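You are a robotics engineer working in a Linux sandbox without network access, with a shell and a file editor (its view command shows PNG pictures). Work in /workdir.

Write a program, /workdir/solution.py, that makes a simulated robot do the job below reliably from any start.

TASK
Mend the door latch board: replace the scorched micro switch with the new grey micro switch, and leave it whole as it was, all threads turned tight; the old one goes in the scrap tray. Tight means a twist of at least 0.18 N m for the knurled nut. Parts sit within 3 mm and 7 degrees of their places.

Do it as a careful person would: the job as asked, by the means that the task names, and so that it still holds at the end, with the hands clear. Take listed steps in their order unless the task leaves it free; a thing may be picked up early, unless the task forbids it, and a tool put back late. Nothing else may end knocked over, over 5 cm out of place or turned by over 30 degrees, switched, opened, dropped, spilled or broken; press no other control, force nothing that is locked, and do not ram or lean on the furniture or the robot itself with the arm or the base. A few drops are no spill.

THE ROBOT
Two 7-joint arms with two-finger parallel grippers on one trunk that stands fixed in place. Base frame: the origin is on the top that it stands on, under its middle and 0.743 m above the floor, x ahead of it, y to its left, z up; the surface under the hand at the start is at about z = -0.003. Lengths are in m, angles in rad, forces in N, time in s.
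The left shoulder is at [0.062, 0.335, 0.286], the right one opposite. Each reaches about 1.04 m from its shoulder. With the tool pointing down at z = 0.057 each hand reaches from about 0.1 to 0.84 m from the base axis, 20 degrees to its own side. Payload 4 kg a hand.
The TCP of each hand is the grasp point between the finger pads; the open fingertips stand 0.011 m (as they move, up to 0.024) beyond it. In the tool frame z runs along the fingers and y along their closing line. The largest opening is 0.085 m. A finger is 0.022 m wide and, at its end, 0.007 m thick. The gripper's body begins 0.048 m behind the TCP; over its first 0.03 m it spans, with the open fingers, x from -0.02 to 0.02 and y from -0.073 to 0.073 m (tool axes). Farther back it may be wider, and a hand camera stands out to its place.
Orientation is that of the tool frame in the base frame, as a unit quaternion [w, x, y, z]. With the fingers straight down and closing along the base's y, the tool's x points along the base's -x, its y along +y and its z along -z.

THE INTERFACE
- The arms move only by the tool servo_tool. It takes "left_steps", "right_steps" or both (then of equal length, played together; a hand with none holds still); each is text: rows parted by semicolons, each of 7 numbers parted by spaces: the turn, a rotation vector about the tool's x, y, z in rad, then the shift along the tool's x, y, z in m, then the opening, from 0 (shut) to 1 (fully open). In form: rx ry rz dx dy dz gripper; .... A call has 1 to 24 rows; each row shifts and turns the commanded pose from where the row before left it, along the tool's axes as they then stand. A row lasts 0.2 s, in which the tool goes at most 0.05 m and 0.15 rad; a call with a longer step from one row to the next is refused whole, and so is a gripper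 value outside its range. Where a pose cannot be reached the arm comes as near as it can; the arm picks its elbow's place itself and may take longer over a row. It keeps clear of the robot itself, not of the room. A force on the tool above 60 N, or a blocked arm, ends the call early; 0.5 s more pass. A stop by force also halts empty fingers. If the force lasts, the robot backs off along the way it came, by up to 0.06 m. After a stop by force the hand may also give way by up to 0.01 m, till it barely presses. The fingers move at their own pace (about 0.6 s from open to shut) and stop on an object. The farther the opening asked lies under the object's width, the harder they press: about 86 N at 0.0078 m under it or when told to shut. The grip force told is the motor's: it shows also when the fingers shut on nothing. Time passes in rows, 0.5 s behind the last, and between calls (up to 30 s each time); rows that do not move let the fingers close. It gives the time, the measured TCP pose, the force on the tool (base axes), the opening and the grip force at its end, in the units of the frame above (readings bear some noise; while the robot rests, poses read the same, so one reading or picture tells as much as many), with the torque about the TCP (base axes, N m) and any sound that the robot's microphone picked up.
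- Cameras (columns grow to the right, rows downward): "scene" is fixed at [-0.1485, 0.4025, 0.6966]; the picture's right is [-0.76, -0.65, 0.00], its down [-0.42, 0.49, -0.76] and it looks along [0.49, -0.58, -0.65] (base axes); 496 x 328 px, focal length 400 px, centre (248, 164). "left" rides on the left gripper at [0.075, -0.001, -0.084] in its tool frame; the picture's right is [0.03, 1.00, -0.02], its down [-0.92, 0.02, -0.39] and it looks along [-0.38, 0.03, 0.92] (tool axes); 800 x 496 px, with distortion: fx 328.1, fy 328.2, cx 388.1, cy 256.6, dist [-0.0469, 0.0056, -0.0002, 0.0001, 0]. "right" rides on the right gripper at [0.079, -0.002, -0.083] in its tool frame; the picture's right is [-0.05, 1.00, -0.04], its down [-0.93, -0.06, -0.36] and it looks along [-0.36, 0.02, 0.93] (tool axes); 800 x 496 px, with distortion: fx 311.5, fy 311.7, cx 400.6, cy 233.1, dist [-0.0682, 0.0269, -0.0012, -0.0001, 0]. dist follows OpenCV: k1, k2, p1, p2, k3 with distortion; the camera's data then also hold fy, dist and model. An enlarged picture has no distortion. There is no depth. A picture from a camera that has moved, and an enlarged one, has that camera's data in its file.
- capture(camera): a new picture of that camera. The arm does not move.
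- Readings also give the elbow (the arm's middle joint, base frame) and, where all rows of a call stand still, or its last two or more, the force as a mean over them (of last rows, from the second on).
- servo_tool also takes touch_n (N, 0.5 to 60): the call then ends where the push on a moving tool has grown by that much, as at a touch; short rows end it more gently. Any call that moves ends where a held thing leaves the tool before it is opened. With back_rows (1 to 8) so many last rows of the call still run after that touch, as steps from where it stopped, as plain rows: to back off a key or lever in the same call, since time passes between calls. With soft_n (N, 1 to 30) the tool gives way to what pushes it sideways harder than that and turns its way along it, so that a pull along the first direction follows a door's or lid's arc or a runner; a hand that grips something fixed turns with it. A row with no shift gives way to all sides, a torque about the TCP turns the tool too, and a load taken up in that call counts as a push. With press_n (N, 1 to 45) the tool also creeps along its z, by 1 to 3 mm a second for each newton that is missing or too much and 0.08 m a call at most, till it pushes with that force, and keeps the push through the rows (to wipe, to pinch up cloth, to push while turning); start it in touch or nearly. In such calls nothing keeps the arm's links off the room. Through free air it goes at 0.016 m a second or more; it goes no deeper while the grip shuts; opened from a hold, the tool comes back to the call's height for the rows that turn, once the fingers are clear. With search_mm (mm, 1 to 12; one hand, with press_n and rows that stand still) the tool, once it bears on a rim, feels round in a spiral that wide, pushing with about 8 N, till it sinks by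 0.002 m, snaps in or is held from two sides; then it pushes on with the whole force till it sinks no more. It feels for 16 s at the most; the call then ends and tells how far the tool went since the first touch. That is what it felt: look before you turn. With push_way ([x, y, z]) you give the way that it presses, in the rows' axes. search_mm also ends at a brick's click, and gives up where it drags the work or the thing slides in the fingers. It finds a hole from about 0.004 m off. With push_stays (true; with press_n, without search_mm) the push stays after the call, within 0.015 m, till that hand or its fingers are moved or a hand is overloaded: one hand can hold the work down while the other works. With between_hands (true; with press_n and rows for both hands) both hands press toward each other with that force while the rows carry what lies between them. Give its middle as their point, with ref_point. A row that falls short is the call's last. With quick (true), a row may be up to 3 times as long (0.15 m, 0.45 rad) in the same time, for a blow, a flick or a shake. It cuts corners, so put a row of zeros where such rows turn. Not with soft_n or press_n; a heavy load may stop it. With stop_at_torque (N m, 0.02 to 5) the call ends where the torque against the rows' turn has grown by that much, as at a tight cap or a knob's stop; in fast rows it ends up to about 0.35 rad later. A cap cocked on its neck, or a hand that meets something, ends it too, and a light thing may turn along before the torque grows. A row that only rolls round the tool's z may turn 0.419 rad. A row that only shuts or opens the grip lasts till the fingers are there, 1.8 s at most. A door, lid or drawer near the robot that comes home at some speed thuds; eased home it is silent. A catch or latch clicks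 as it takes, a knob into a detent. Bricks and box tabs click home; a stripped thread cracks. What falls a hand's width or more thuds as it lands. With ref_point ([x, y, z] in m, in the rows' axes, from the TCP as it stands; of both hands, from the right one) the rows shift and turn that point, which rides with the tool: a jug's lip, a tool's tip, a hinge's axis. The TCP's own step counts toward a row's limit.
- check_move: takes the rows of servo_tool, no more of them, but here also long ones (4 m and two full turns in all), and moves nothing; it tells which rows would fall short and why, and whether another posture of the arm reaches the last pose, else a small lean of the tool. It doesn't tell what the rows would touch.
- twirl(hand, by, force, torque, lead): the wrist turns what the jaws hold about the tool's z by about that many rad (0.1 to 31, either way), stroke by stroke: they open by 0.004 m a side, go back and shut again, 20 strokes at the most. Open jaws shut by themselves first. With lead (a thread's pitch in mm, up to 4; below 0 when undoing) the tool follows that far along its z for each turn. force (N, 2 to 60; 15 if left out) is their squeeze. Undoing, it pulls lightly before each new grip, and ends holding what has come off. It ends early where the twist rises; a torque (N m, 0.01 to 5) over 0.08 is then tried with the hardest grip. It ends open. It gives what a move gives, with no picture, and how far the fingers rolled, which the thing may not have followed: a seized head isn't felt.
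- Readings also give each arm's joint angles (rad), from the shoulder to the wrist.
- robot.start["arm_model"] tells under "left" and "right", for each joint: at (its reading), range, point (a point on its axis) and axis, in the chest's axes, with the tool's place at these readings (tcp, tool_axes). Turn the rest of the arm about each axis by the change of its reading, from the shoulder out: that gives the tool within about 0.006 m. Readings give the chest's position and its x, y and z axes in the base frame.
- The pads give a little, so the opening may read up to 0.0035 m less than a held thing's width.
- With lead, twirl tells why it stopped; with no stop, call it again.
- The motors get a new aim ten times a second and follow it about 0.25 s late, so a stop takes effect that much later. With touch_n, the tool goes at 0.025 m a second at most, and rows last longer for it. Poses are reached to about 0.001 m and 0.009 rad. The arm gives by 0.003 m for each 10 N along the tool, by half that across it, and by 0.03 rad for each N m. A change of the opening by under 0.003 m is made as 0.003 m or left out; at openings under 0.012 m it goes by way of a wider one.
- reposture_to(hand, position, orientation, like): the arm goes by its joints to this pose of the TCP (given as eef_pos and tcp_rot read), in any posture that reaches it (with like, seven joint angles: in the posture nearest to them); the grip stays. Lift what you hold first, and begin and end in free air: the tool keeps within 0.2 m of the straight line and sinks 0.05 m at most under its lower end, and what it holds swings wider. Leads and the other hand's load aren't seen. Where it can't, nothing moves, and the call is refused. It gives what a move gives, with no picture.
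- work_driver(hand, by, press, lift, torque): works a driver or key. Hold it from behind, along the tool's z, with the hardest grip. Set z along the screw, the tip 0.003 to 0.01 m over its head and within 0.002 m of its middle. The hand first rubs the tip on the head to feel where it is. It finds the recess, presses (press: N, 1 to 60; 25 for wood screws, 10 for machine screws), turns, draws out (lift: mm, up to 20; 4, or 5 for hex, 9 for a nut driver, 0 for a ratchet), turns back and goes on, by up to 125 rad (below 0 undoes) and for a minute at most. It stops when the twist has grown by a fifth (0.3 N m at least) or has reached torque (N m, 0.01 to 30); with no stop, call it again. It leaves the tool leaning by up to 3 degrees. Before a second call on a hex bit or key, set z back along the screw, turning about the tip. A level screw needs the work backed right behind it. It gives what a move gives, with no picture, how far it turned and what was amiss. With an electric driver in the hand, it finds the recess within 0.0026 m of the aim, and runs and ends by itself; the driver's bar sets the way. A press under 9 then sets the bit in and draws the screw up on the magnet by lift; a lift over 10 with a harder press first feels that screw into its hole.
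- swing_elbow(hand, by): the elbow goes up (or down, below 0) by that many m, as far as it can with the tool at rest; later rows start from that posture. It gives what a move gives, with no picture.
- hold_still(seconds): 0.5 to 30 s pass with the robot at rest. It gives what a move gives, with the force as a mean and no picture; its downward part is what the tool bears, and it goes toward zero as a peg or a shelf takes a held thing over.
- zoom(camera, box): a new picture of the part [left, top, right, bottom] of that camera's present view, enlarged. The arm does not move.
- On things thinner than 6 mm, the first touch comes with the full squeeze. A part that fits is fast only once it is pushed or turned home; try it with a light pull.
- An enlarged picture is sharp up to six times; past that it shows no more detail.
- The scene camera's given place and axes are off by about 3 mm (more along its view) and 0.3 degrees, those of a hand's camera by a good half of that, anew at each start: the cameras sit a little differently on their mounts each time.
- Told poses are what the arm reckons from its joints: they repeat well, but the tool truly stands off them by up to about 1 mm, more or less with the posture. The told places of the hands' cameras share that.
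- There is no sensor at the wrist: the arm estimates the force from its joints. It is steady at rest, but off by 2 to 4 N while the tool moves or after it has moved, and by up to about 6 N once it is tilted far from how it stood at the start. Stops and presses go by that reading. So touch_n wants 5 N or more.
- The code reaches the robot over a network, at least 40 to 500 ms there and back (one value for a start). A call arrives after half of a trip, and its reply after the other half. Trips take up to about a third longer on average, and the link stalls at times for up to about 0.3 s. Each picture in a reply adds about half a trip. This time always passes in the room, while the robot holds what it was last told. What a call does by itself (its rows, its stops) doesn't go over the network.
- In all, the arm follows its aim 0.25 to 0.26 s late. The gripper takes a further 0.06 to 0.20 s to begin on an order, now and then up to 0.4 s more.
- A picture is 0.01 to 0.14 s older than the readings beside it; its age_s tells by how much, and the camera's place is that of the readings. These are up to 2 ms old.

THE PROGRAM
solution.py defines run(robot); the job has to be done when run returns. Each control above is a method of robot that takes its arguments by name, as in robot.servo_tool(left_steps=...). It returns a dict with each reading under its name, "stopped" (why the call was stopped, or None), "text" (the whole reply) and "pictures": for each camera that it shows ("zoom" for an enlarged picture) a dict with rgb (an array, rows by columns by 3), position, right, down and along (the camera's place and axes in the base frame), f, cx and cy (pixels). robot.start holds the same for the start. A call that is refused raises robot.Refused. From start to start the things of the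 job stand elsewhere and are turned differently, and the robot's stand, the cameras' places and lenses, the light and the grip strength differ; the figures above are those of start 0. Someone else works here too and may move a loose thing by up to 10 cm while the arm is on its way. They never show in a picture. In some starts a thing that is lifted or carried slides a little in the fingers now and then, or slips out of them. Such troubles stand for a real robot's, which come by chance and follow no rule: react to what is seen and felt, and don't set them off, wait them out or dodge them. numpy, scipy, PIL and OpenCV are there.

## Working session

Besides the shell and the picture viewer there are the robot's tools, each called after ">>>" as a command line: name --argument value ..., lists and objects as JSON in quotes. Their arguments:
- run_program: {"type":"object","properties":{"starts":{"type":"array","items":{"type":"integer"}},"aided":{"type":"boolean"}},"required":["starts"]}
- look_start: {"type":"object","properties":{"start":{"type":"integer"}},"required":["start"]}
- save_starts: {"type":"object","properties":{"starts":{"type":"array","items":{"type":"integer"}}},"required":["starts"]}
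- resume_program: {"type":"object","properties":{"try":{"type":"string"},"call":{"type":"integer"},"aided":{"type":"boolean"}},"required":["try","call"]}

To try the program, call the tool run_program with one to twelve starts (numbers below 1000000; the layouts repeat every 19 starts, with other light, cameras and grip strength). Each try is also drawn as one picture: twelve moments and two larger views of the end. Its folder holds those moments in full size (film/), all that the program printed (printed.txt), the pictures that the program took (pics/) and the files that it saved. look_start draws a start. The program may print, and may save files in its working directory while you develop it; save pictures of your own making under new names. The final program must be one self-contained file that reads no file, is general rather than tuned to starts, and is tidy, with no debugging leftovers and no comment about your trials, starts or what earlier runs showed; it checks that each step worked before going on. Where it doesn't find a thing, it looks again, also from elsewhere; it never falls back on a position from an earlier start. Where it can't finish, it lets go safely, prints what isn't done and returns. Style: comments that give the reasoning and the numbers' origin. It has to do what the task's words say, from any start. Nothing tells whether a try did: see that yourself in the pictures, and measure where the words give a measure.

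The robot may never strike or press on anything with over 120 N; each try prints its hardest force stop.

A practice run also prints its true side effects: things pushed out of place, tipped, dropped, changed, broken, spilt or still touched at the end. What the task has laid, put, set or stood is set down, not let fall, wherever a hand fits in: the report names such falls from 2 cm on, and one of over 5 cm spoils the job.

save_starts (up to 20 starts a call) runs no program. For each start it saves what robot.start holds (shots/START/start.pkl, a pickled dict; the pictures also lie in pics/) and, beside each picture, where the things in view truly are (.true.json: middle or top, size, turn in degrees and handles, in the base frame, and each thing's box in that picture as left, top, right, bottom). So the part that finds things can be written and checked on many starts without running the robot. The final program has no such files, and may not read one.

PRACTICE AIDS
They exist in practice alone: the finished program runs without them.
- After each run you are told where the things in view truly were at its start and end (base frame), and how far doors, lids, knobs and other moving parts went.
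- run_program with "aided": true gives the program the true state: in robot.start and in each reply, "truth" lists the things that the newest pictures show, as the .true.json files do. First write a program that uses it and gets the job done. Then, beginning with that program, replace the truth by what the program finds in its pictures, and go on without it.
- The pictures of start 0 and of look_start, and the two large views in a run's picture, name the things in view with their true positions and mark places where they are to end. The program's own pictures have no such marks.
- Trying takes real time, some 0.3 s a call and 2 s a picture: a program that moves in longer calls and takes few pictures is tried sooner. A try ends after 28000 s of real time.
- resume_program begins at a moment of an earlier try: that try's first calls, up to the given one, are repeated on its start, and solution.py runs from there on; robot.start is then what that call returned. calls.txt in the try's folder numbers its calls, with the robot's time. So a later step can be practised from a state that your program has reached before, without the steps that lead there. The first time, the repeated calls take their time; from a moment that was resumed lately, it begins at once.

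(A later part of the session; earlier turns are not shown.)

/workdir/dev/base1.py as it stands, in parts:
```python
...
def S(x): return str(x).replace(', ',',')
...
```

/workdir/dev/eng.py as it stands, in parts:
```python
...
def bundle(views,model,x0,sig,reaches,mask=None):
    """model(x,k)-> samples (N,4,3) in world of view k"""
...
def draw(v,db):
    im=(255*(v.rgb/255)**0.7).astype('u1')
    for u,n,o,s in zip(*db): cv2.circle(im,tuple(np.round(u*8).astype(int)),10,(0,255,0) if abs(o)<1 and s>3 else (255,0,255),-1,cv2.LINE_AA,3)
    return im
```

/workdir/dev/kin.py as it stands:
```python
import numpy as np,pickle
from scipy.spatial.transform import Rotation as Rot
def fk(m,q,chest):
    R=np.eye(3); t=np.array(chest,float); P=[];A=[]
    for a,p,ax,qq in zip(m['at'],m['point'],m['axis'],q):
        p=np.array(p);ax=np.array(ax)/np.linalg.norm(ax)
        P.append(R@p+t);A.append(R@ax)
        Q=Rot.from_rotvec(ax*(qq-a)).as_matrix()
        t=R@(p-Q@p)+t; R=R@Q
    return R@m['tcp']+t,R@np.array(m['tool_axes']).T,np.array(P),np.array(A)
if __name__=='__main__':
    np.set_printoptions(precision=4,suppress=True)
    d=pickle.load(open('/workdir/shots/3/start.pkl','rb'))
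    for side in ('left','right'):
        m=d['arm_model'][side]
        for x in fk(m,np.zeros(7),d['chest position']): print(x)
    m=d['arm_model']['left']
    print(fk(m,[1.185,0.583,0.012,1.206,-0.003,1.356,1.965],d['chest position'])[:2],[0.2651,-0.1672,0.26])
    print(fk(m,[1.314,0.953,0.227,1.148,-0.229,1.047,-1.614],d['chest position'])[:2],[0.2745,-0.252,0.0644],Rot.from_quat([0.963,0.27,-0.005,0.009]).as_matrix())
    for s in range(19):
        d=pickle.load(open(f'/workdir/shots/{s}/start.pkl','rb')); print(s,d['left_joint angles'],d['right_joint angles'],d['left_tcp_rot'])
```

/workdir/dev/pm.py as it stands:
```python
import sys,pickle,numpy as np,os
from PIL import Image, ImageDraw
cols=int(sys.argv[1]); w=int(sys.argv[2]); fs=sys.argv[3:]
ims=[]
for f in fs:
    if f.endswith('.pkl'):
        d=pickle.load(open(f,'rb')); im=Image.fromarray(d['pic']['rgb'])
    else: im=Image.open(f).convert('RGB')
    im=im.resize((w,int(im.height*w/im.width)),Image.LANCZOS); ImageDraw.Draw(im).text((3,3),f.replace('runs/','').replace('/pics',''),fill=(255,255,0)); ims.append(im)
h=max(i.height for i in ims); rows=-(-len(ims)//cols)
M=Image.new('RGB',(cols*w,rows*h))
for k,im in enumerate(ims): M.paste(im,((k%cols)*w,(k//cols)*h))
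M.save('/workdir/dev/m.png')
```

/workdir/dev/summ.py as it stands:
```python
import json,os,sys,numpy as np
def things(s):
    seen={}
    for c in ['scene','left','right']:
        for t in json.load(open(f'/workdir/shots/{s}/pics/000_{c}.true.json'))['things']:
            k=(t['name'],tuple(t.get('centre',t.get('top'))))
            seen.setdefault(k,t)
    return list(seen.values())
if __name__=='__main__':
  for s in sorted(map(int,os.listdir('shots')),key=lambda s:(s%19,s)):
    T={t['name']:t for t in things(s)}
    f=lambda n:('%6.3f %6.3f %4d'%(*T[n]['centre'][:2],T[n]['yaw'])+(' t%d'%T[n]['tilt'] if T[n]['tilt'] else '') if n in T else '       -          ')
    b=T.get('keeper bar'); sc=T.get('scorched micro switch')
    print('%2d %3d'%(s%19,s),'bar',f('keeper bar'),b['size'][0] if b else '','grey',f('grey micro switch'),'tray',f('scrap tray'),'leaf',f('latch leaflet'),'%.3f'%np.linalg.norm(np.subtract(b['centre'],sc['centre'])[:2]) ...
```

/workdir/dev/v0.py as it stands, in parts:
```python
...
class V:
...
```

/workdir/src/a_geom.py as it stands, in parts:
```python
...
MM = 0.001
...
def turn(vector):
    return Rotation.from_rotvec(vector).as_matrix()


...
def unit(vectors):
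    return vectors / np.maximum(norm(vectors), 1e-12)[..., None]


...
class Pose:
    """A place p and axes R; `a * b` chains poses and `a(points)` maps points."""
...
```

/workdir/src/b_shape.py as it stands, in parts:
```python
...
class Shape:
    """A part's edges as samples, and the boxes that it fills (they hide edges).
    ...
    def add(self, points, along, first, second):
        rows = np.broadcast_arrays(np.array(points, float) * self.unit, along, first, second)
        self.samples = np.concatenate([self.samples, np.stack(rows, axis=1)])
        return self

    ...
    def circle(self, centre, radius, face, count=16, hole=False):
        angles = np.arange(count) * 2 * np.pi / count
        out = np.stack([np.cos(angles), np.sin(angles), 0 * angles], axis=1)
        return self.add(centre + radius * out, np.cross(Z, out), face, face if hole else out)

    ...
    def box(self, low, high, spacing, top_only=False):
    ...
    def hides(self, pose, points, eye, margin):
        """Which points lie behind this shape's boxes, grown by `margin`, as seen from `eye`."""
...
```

View /workdir/dev/m.png

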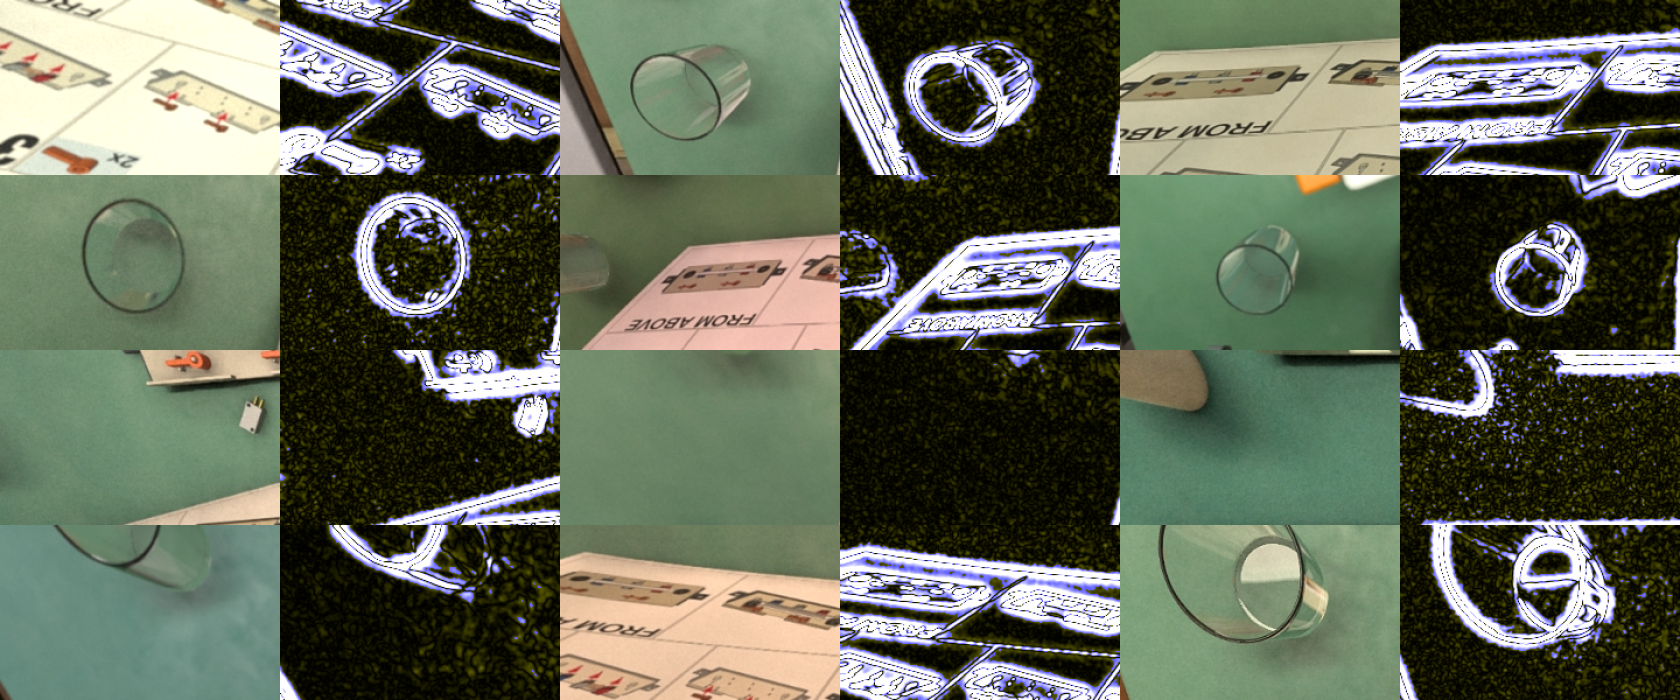

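```bash
cd /workdir/dev && cat dims.py | head -60; cat t1.py | head -30; python3 - <<'E'
from v0 import *
for f in ['../runs/005_start3/p07_spare.pkl','../runs/005_start3/p08_spare.pkl']:
    v=V(f); print(v.tp,[t for t in v.d['truth'] if 'grey' in t['name']])
from summ import things
for s in range(0,39,3):
    T={t['name']:t for t in things(s)}
    if 'scrap tray' in T: print(s,T['keeper bar']['size'][0],T['scrap tray']['size'],T['scrap tray']['foot_top_z'])
E
```

```text
from eng import *
Shape.line=lambda self,a,b,f,s,sp: self.add(np.array(a,float)+np.linspace(0,1,sp+2)[1:-1,None]*(np.array(b,float)-a),unit(np.array(b,float)-a),f,s)
D=dict(pl=103,py0=-28.5,py1=55,pz=15.6,wx=20,wy0=53,wz=24,sw=7.9,sl=13.7,sp=47.3,sy=0,sx=0,sz=26,hx=5.2,hy=11,hr=1.7,bl=90,bw=6,bz=31,rl=58.5,rw=3.9,rz=42,by=0,nr=11.9,nh=2.7,nx=81,nz0=47,nz1=48.3,nH=16,tz=42.5,tr=1.4,br=5.5,pinz=22,pinx=5.2,piny=11,pinsx=0,pinsy=0,bh=3.3)
keys=list(D); s=1.056
files=[f'005_start3/p0{i}_board{"c" if i%2==0 else ""}' for i in range(1,7)]+[f'008_start3/p{i}_open' for i in(13,14,15)]+[f'008_start3/p{i:02d}_stud' for i in(7,8,9,10)]+['008_start3/p16_old']+[f'008_start3/p{i}_pins' for i in(18,19,20)]
vs=[V(f'../runs/{f}.pkl') for f in files]; nD=len(D)
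from functools import lru_cache
@lru_cache(500)
def shape(t,kind):
    d=type('d',(),dict(zip(keys,t))); sh=Shape(s)
    sh.line((-d.pl,d.py0,d.pz),(d.pl,d.py0,d.pz),Z,Z,40).line((-d.wx,d.py1,d.pz),(d.wx,d.py1,d.pz),Z,Z,10)
    for g in(-1,1):
        sh.line((g*d.pl,d.py0,d.pz),(g*d.pl,d.wy0,d.pz),Z,Z,20)
        sh.box((min(g*d.wx,g*d.pl),d.wy0,d.pz),(max(g*d.wx,g*d.pl),d.py1,d.wz),10,True)
    for k in(-1,0,1):
        if k==0 and kind=='pins':
            for g in(-1,1): sh.circle(np.array([d.pinsx+g*d.pinx,d.pinsy-g*d.piny,d.pinz]),0.6,Z,8,True)
            continue
        c=k*d.sp+d.sx
        sh.box((c-d.sw,d.sy-d.sl,d.pz),(c+d.sw,d.sy+d.sl,d.sz),10)
        for g in(-1,1): sh.circle(np.array([c+g*d.hx,d.sy-g*d.hy,d.sz]),d.hr,Z,10,True)
    if 'board' in kind:
        sh.box((-d.bl,d.by-d.bw,d.sz),(d.bl,d.by+d.bw,d.bz),20).box((-d.rl,d.by-d.rw,d.bz),(d.rl,d.by+d.rw,d.rz),20,True)
        for g,z in((-1,d.nz0),(1,d.nz1)):
            sh.circle(np.array([g*d.nx,0,z]),d.nr,Z,47).circle(np.array([g*d.nx,0,z]),d.nh,Z,16,True).circle(np.array([g*d.nx,0,z-d.nH]),d.nr,-Z,47).solid((g*d.nx-8,-8,z-16),(g*d.nx+8,8,z))
    else:
        for g in(-1,1):
            sh.circle(np.array([g*d.nx,0,d.tz]),d.tr,Z,12,True)
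            if kind=='open': sh.circle(np.array([g*d.nx,0,d.sz]),d.br,Z,16)
        if kind=='stud': sh.solid((-91,-7,26),(91,7,31)).solid((-59,-5,26),(59,5,42))
    return sh
def world(S,T): return np.stack([T(S[:,0]),S[:,1]@T.R.T,S[:,2]@T.R.T,S[:,3]@T.R.T],1)
def pose(x,k):
    b=x[nD:nD+4]; c=x[nD+4:nD+10]; T=Pose(vs[k].tp,vs[k].tR)
    return T*Pose(c[:3],turn(c[3:]))*T.inverse()*Pose(b[:3]+x[nD+10+3*k:nD+13+3*k],turn(b[3]*Z))
model=lambda x,k: world(shape(tuple(x[:nD]),files[k].split('_')[-1]).samples,pose(x,k))
def mask(x,k,S):
    v=vs[k]; w=v.d['w']*500; F=Shape()
    F.solid((-12,w-1,-80),(12,w+30,25)).solid((-12,-w-30,-80),(12,-w+1,25))
    return ~shape(tuple(x[:nD]),files[k].split('_')[-1]).hides(pose(x,k),S[:,0],v.c,-0.0002)&~F.hides(Pose(v.tp,v.tR),S[:,0],v.c,0.002)
x0=np.array([*D.values(),0.2648,-0.1660,-0.0077,np.radians(-83.7),.0029,-.00225,-.00255,0,0,0]+[0]*3*len(vs))
sig=np.array([0.5]*nD+[.002,.002,.002,.02,.002,.002,.00002,.003,.003,.003]+[.00015]*3*len(vs))
sig[keys.index('pz')]=0.01;sig[keys.index('bl')]=0.01
for k in('wz','tz','pinz'): sig[keys.index(k)]=1.5
x,sd,db=bundle(vs,model,x0,sig,[8,6,6,4,4,3,2],mask)
print(' '.join('%s=%.2f(%.2f)'%t for t in zip(keys,x,sd))); print(x[nD:nD+10]*1e3,sd[nD:nD+10]*1e3); print((x[nD+10:].reshape(-1,3).T*1e3).round(2))
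print([float(round(np.mean((abs(d[2])<1)&(d[3]>3)),2)) for d in db])
cv2.imwrite('m.png',np.vstack([np.hstack([draw(vs[k],db[k]) for k in kk]) for kk in((2,4),(11,14))])[...,::-1])
from fing import *
def world(S,T): return np.stack([T(S[:,0]),S[:,1]@T.R.T,S[:,2]@T.R.T,S[:,3]@T.R.T],1)
ims=[]
for f in ('p06_nutup','p17_oldup','p16_old','p04_nut','p05_nut'):
    v=V(f'../runs/008_start3/{f}.pkl'); v.c=v.c-v.tR@np.array([2.8,-2.2,-2.55])*MM
    base=pad([6.49,37.4,4.96,-0.25],v.d['w']*1e3)
    def model(x,k):
        S=base.copy(); S[:,0,1]+=np.sign(S[:,0,1])*x[0]+x[2]; S[:,0,2]+=x[1]; return world(S,Pose(v.tp,v.tR))
    x,sd,db=bundle([v],model,[0,0.013,0],[.001,.001,.0005],[12,8,5,3,2]); print(f,v.d['w'],x*1e3,np.mean(abs(db[0][2])<1))
    if 'nut' in f:
        t=[t for t in v.d['truth'] if 'nut' in t['name']][-1]
        def m2(x,k):
            sh=Shape(1.056).circle(np.zeros(3),12,Z,97).circle(np.zeros(3),x[4],Z,24,True).circle(np.array([0,0,-x[3]]),12,-Z,97)
            return world(sh.samples,Pose(x[:3]))
        x,sd,db=bundle([v],m2,[*t['centre'][:2],t['foot_top_z'][1]-.0005,13,2.6],[.001,.001,.001,1,.2],[14,10,8,5,4,3]); print(x*[1e3,1e3,1e3,1,1],sd*1e3,t['centre'],t['foot_top_z']); ims.append(draw(v,db[0])[:400,150:650])
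ims=np.hstack(ims)
# pole
o=[]
for s in (7,9,17):
    d=pickle.load(open(f'../shots/{s}/start.pkl','rb')); pickle.dump(dict(pic=d['pictures']['scene']),open('tmp.pkl','wb')); v=V('tmp.pkl'); im=v.rgb.copy()
    for z in np.arange(0,1.0,0.1): cv2.circle(im,tuple(np.round(v.proj(np.array([0,0,z]))).astype(int)),2,(255,255,0),-1)
    o.append(im)
o=np.hstack(o); cv2.imwrite('m.png',np.vstack([ims[:,:o.shape[1]],o])[...,::-1])
def ray(s,u):
    p=pickle.load(open(f'../shots/{s}/start.pkl','rb'))['pictures']['scene']; return p['position'],unit(p['along']+p['right']*(u[0]-p['cx'])/p['f']+p['down']*(u[1]-p['cy'])/p['f'])
def tri(L):
    A=0;b=0
    for s,u in L:
        c,d=ray(s,u); M=np.eye(3)-np.outer(d,d); A=A+M; b=b+M@c
    return np.linalg.solve(A,b)
[ 0.1537 -0.1555  0.0704] [{'name': 'grey micro switch', 'centre': [0.154, -0.155, -0.002], 'size': [0.039, 0.019, 0.011], 'yaw': -150.0, 'tilt': 0, 'foot_top_z': [-0.008, 0.003]}]
[ 0.154  -0.1556  0.0705] [{'name': 'grey micro switch', 'centre': [0.154, -0.155, -0.002], 'size': [0.039, 0.019, 0.011], 'yaw': -150.0, 'tilt': 0, 'foot_top_z': [-0.008, 0.003]}]
0 0.169 [0.116, 0.096, 0.027] [-0.003, 0.024]
3 0.19 [0.115, 0.098, 0.027] [-0.008, 0.019]
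6 0.17 [0.112, 0.095, 0.026] [-0.003, 0.023]
9 0.172 [0.118, 0.097, 0.026] [0.0, 0.026]
12 0.173 [0.117, 0.099, 0.026] [0.0, 0.026]
18 0.171 [0.113, 0.094, 0.027] [0.0, 0.026]
24 0.196 [0.117, 0.098, 0.026] [-0.001, 0.025]
30 0.178 [0.119, 0.093, 0.028] [-0.006, 0.022]
36 0.181 [0.114, 0.095, 0.027] [-0.005, 0.022]
```

```bash
cd /workdir/dev && cat > t3.py <<'E'
from eng import *
Shape.line=lambda self,a,b,f,s,sp: self.add(np.array(a,float)+np.linspace(0,1,sp+2)[1:-1,None]*(np.array(b,float)-a),unit(np.array(b,float)-a),f,s)
vs=[V(f'../runs/005_start3/p0{i}_spare.pkl') for i in(7,8)]
for v in vs: v.c=v.c-v.tR@np.array([2.8,-2.2,-2.55])*MM
D=dict(sw=7.78,sl=13.8,h=10.3,hx=5.03,hy=11.12,hr=1.88,t1=2.0,t2=-4,tw=0.35,tl=22.3,z0=2.7,z1=7.5,py0=7,py1=11,px=10,pz0=3,pz1=7.2)
keys=list(D);nD=len(D)
def shape(x):
    d=type('d',(),dict(zip(keys,x))); sh=Shape(1.056).box((-d.sw,-d.sl,10.3-d.h),(d.sw,d.sl,10.3),16)
    for g in(-1,1): sh.circle(np.array([g*d.hx,-g*d.hy,10.3]),d.hr,Z,16,True)
    for t in(d.t1,d.t2): sh.box((t-d.tw,-d.tl,d.z0),(t+d.tw,-d.sl,d.z1),5)
    return sh.box((d.sw,d.py0,d.pz0),(d.px,d.py1,d.pz1),4)
def world(S,T): return np.stack([T(S[:,0]),S[:,1]@T.R.T,S[:,2]@T.R.T,S[:,3]@T.R.T],1)
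pose=lambda x,k: Pose(x[nD:nD+3]+k*x[nD+4:],turn(x[nD+3]*Z))
model=lambda x,k: world(shape(x).samples,pose(x,k))
mask=lambda x,k,S: ~shape(x).hides(pose(x,k),S[:,0],vs[k].c,-0.0001)
a=np.radians(-60); R=turn(a*Z); p=np.array([.154,-.155,-.0077])+R@np.array([-1.1,4.4,0])*MM
x=np.array([*D.values(),*p,a,0,0,0])
x,sd,db=bundle(vs,model,x,[.001]*nD+[.002]*3+[.03]+[.0005]*3,[20,15,10,6],mask)
x,sd,db=bundle(vs,model,x,[0.5,.001]+[.5]*(nD-2)+[.002]*3+[.03]+[.0005]*3,[8,6,4,3,2],mask)
print(' '.join('%s=%.2f(%.2f)'%t for t in zip(keys,x,sd))); print(x[nD:]*1e3)
cv2.imwrite('m.png',np.hstack([cv2.resize(draw(vs[k],db[k])[:400,300:],None,fx=1.5,fy=1.5) for k in (0,1)])[...,::-1])
E
python3 t3.py
```

```text
sw=7.86(0.01) sl=13.80(0.00) h=9.93(0.06) hx=4.97(0.03) hy=10.92(0.03) hr=1.82(0.02) t1=2.03(0.04) t2=-3.88(0.04) tw=0.33(0.02) tl=22.62(0.03) z0=3.16(0.09) z1=7.69(0.07) py0=7.56(0.04) py1=10.20(0.05) px=9.92(0.04) pz0=3.35(0.11) pz1=7.33(0.11)
[  157.7546  -151.7107    -7.8776 -1041.9012    -0.4384    -0.1194     0.4271]
```

View /workdir/dev/m.png

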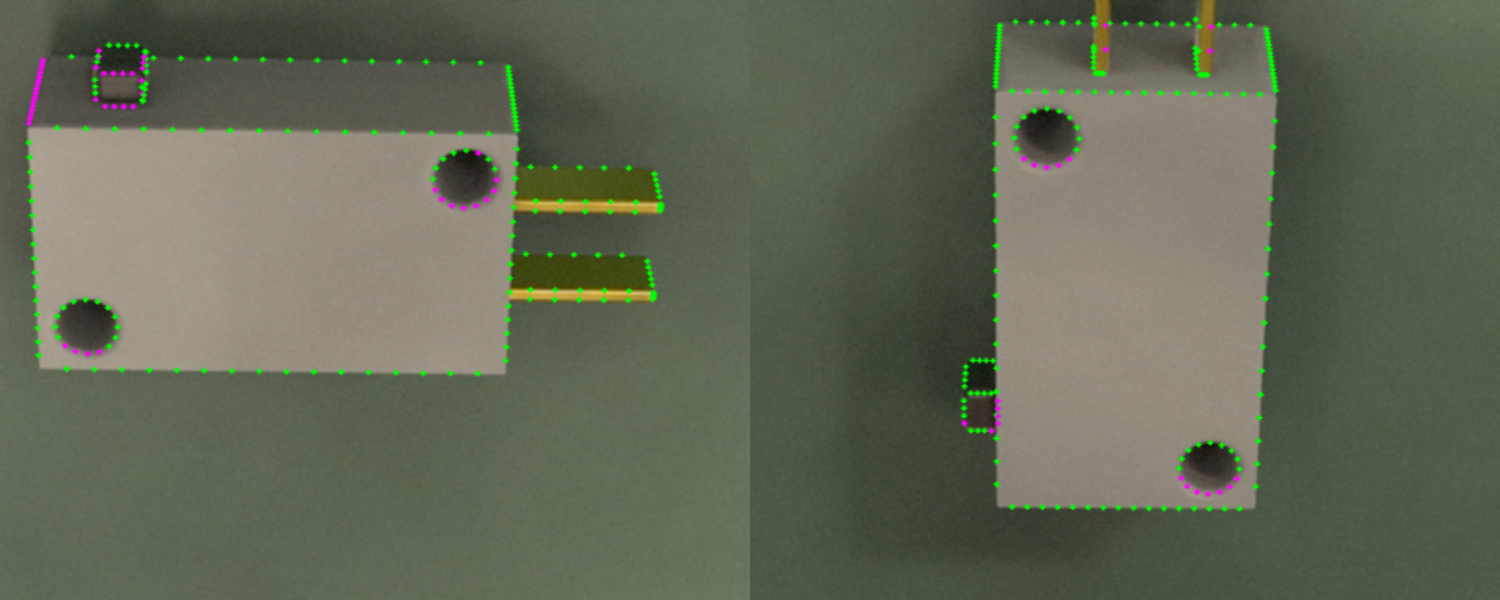

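```bash
cd /workdir && ls runs/008_start3/film | head -20 && python3 - <<'E'
from PIL import Image
import glob
fs=sorted(glob.glob('/workdir/runs/008_start3/film/*'))
ims=[Image.open(f) for f in fs]; print([i.size for i in ims])
E
```

```text
00_0s.png
01_20s.png
02_51s.png
03_75s.png
04_93s.png
05_113s.png
06_146s.png
07_177s.png
08_213s.png
09_256s.png
10_326s.png
11_366s.png
[(640, 400), (640, 400), (640, 400), (640, 400), (640, 400), (640, 400), (640, 400), (640, 400), (640, 400), (640, 400), (640, 400), (640, 400)]
```

```bash
cd /workdir
python3 dev/pm.py 3 560 runs/008_start3/film/{01,02,03,05,09,10}*.png
```

```text
(no output)
```

View /workdir/dev/m.png

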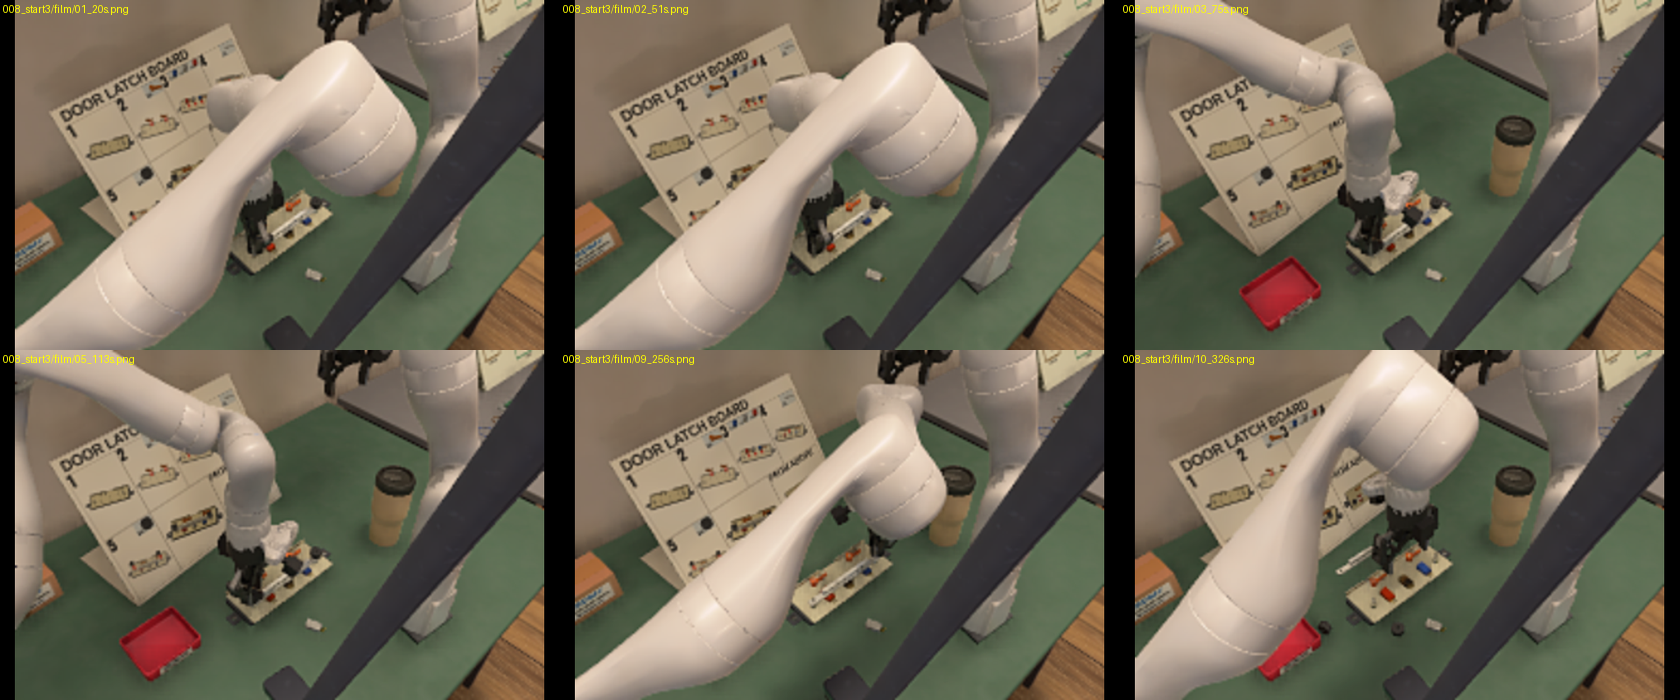

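```bash
cd /workdir && df -h . | tail -1 && ls runs/009_start4/pics | head -12 && head -c 900 runs/009_start4/calls.txt && python3 - <<'E'
import pickle
d=pickle.load(open('/workdir/shots/3/start.pkl','rb'))
for s in('left','right'):
    m=d['arm_model'][s]; print(m['point'][:2],m['axis'][0],m['range'])
E
grep -h -i -A3 "short" runs/00[3-7]*/printed.txt | head -12 | cut -c1-600; python3 dev/kin.py | head -36 | tr '\n' ' '
```

```text
/dev/vda        252G  1.8G   80G   3% /
000_left.json
000_left.png
000_right.json
000_right.png
000_scene.json
000_scene.png
003_zoom.json
003_zoom.png
006_right.json
006_right.png
007_zoom.json
007_zoom.png
1 1.6 s servo_tool
2 3.1 s servo_tool
3 3.4 s zoom
4 5.1 s servo_tool
5 5.3 s capture
6 5.7 s zoom
7 7.3 s servo_tool
8 16.9 s reposture_to
9 18.4 s servo_tool
10 18.6 s capture
11 21.6 s servo_tool
12 21.8 s capture
13 22.1 s zoom
14 22.5 s zoom
15 22.8 s zoom
16 25.8 s servo_tool
17 26.0 s capture
18 28.3 s servo_tool
19 28.5 s capture
[[0.06, 0.33, -0.1283], [0.064, 0.3336, 0.0]] [0.0, 0.0, -1.0] [[-3.05433, 3.05433], [-2.19911, 2.19911], [-3.05433, 3.05433], [0.03491, 2.53073], [-3.05433, 3.05433], [-2.04204, 2.04204], [-3.05433, 3.05433]]
[[0.06, -0.33, -0.1283], [0.0626, -0.3347, 0.0]] [0.0, 0.0, 1.0] [[-3.05433, 3.05433], [-2.19911, 2.19911], [-3.05433, 3.05433], [0.03491, 2.53073], [-3.05433, 3.05433], [-2.04204, 2.04204], [-3.05433, 3.05433]]
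{'stopped': None, 'text': 'left hand would fall short: row 1, 2 (row 1: joint 4 at its end (1 is at the shoulder); short by 0.039 m and 0.0 rad; no clear posture reaches the last pose from here; it does with the tool turned by [-0.192, 0.175, 0.0] rad about the base axes)', 'left hand would fall short': 'row 1, 2 (row 1: joint 4 at its end (1 is at the shoulder); short by 0.039 m and 0.0 rad; no clear posture reaches the last pose from here; it does with the tool turned by [-0.192, 0.175, 0.0] rad about the base axes)', 'truth': [{'name': 'cam lever', 'centre': [0.303, -0.127, 0.015], 'size': 
go [ 0.274 -0.253  0.06 ] t 25.4 [0.274, -0.2529, 0.0602] [0.002, 0.669, 0.743, 0.001] F [1.6, -1.6, 1.8] T [0.15, 0.2, -0.05] w 0.0384 0.1 q [0.956, 1.058, -0.618, 1.101, 0.592, 1.145, 3.046] None []
go [ 0.274 -0.253  0.06 ] t 26.6 [0.2739, -0.2521, 0.0604] [-0.001, 0.67, 0.742, -0.003] F [-0.5, 0.2, 1.5] T [-0.06, -0.14, -0.05] w 0.0384 0.0 q [0.949, 1.059, -0.625, 1.103, 0.586, 1.145, 3.054] None []
  T knurled nut [0.256, -0.082, 0.033] -84.0 0 [0.025, 0.041]
--
    if np.linalg.norm(s.pose()[0]-s.p)>0.008 or Rot.from_matrix(s.pose()[1].T@s.R).magnitude()>0.05: s.show('SHORT'); raise SystemError('short')
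                                                                                                                      ^^^^^^^^^^^^^^^^^^^^^^^^^^
SystemError: short
--
    if np.linalg.norm(s.pose()[0]-s.p)>0.008 or Rot.from_matrix(s.pose()[1].T@s.R).magnitude()>0.05: s.show('SHORT'); raise SystemError('short')
                                                                                                                      ^^^^^^^^^^^^^^^^^^^^^^^^^^
SystemError: short
[0.0601 0.3285 1.3305] [[-1.     -0.0002  0.    ]  [ 0.0002 -1.     -0.0001]  [ 0.     -0.0001  1.    ]] [[0.06   0.3299 0.1574]  [0.0599 0.3353 0.2857]  [0.06   0.3416 0.4962]  [0.06   0.3353 0.7065]  [0.06   0.3289 0.915 ]  [0.06   0.3287 1.021 ]  [0.0601 0.3285 1.1884]] [[ 0.      0.     -1.    ]  [ 0.0001  1.      0.    ]  [-0.0001  0.      1.    ]  [ 0.      1.      0.    ]  [ 0.     -0.      1.    ]  [ 0.0001  1.      0.    ]  [ 0.     -0.0001  1.    ]] [ 0.0601 -0.3287  1.3304] [[-1.     -0.0001  0.    ]  [ 0.0001 -1.      0.0001]  [ 0.      0.0001  1.    ]] [[ 0.06   -0.3301  0.1574]  [ 0.06   -0.3355  0.2857]  [ 0.06   -0.3418  0.4961]  [ 0.06   -0.3355  0.7065]  [ 0.0599 -0.3292  0.915 ]  [ 0.0599 -0.3289  1.0209]  [ 0.06   -0.3287  1.1884]] [[ 0.      0.      1.    ]  [ 0.0001  1.      0.    ]  [ 0.     -0.     -1.    ]  [ 0.      1.     -0.    ]  [ 0.     -0.0001 -1.    ]  [ 0.0001  1.     -0.    ]  [-0.     -0.0001 -1.    ]] 
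```

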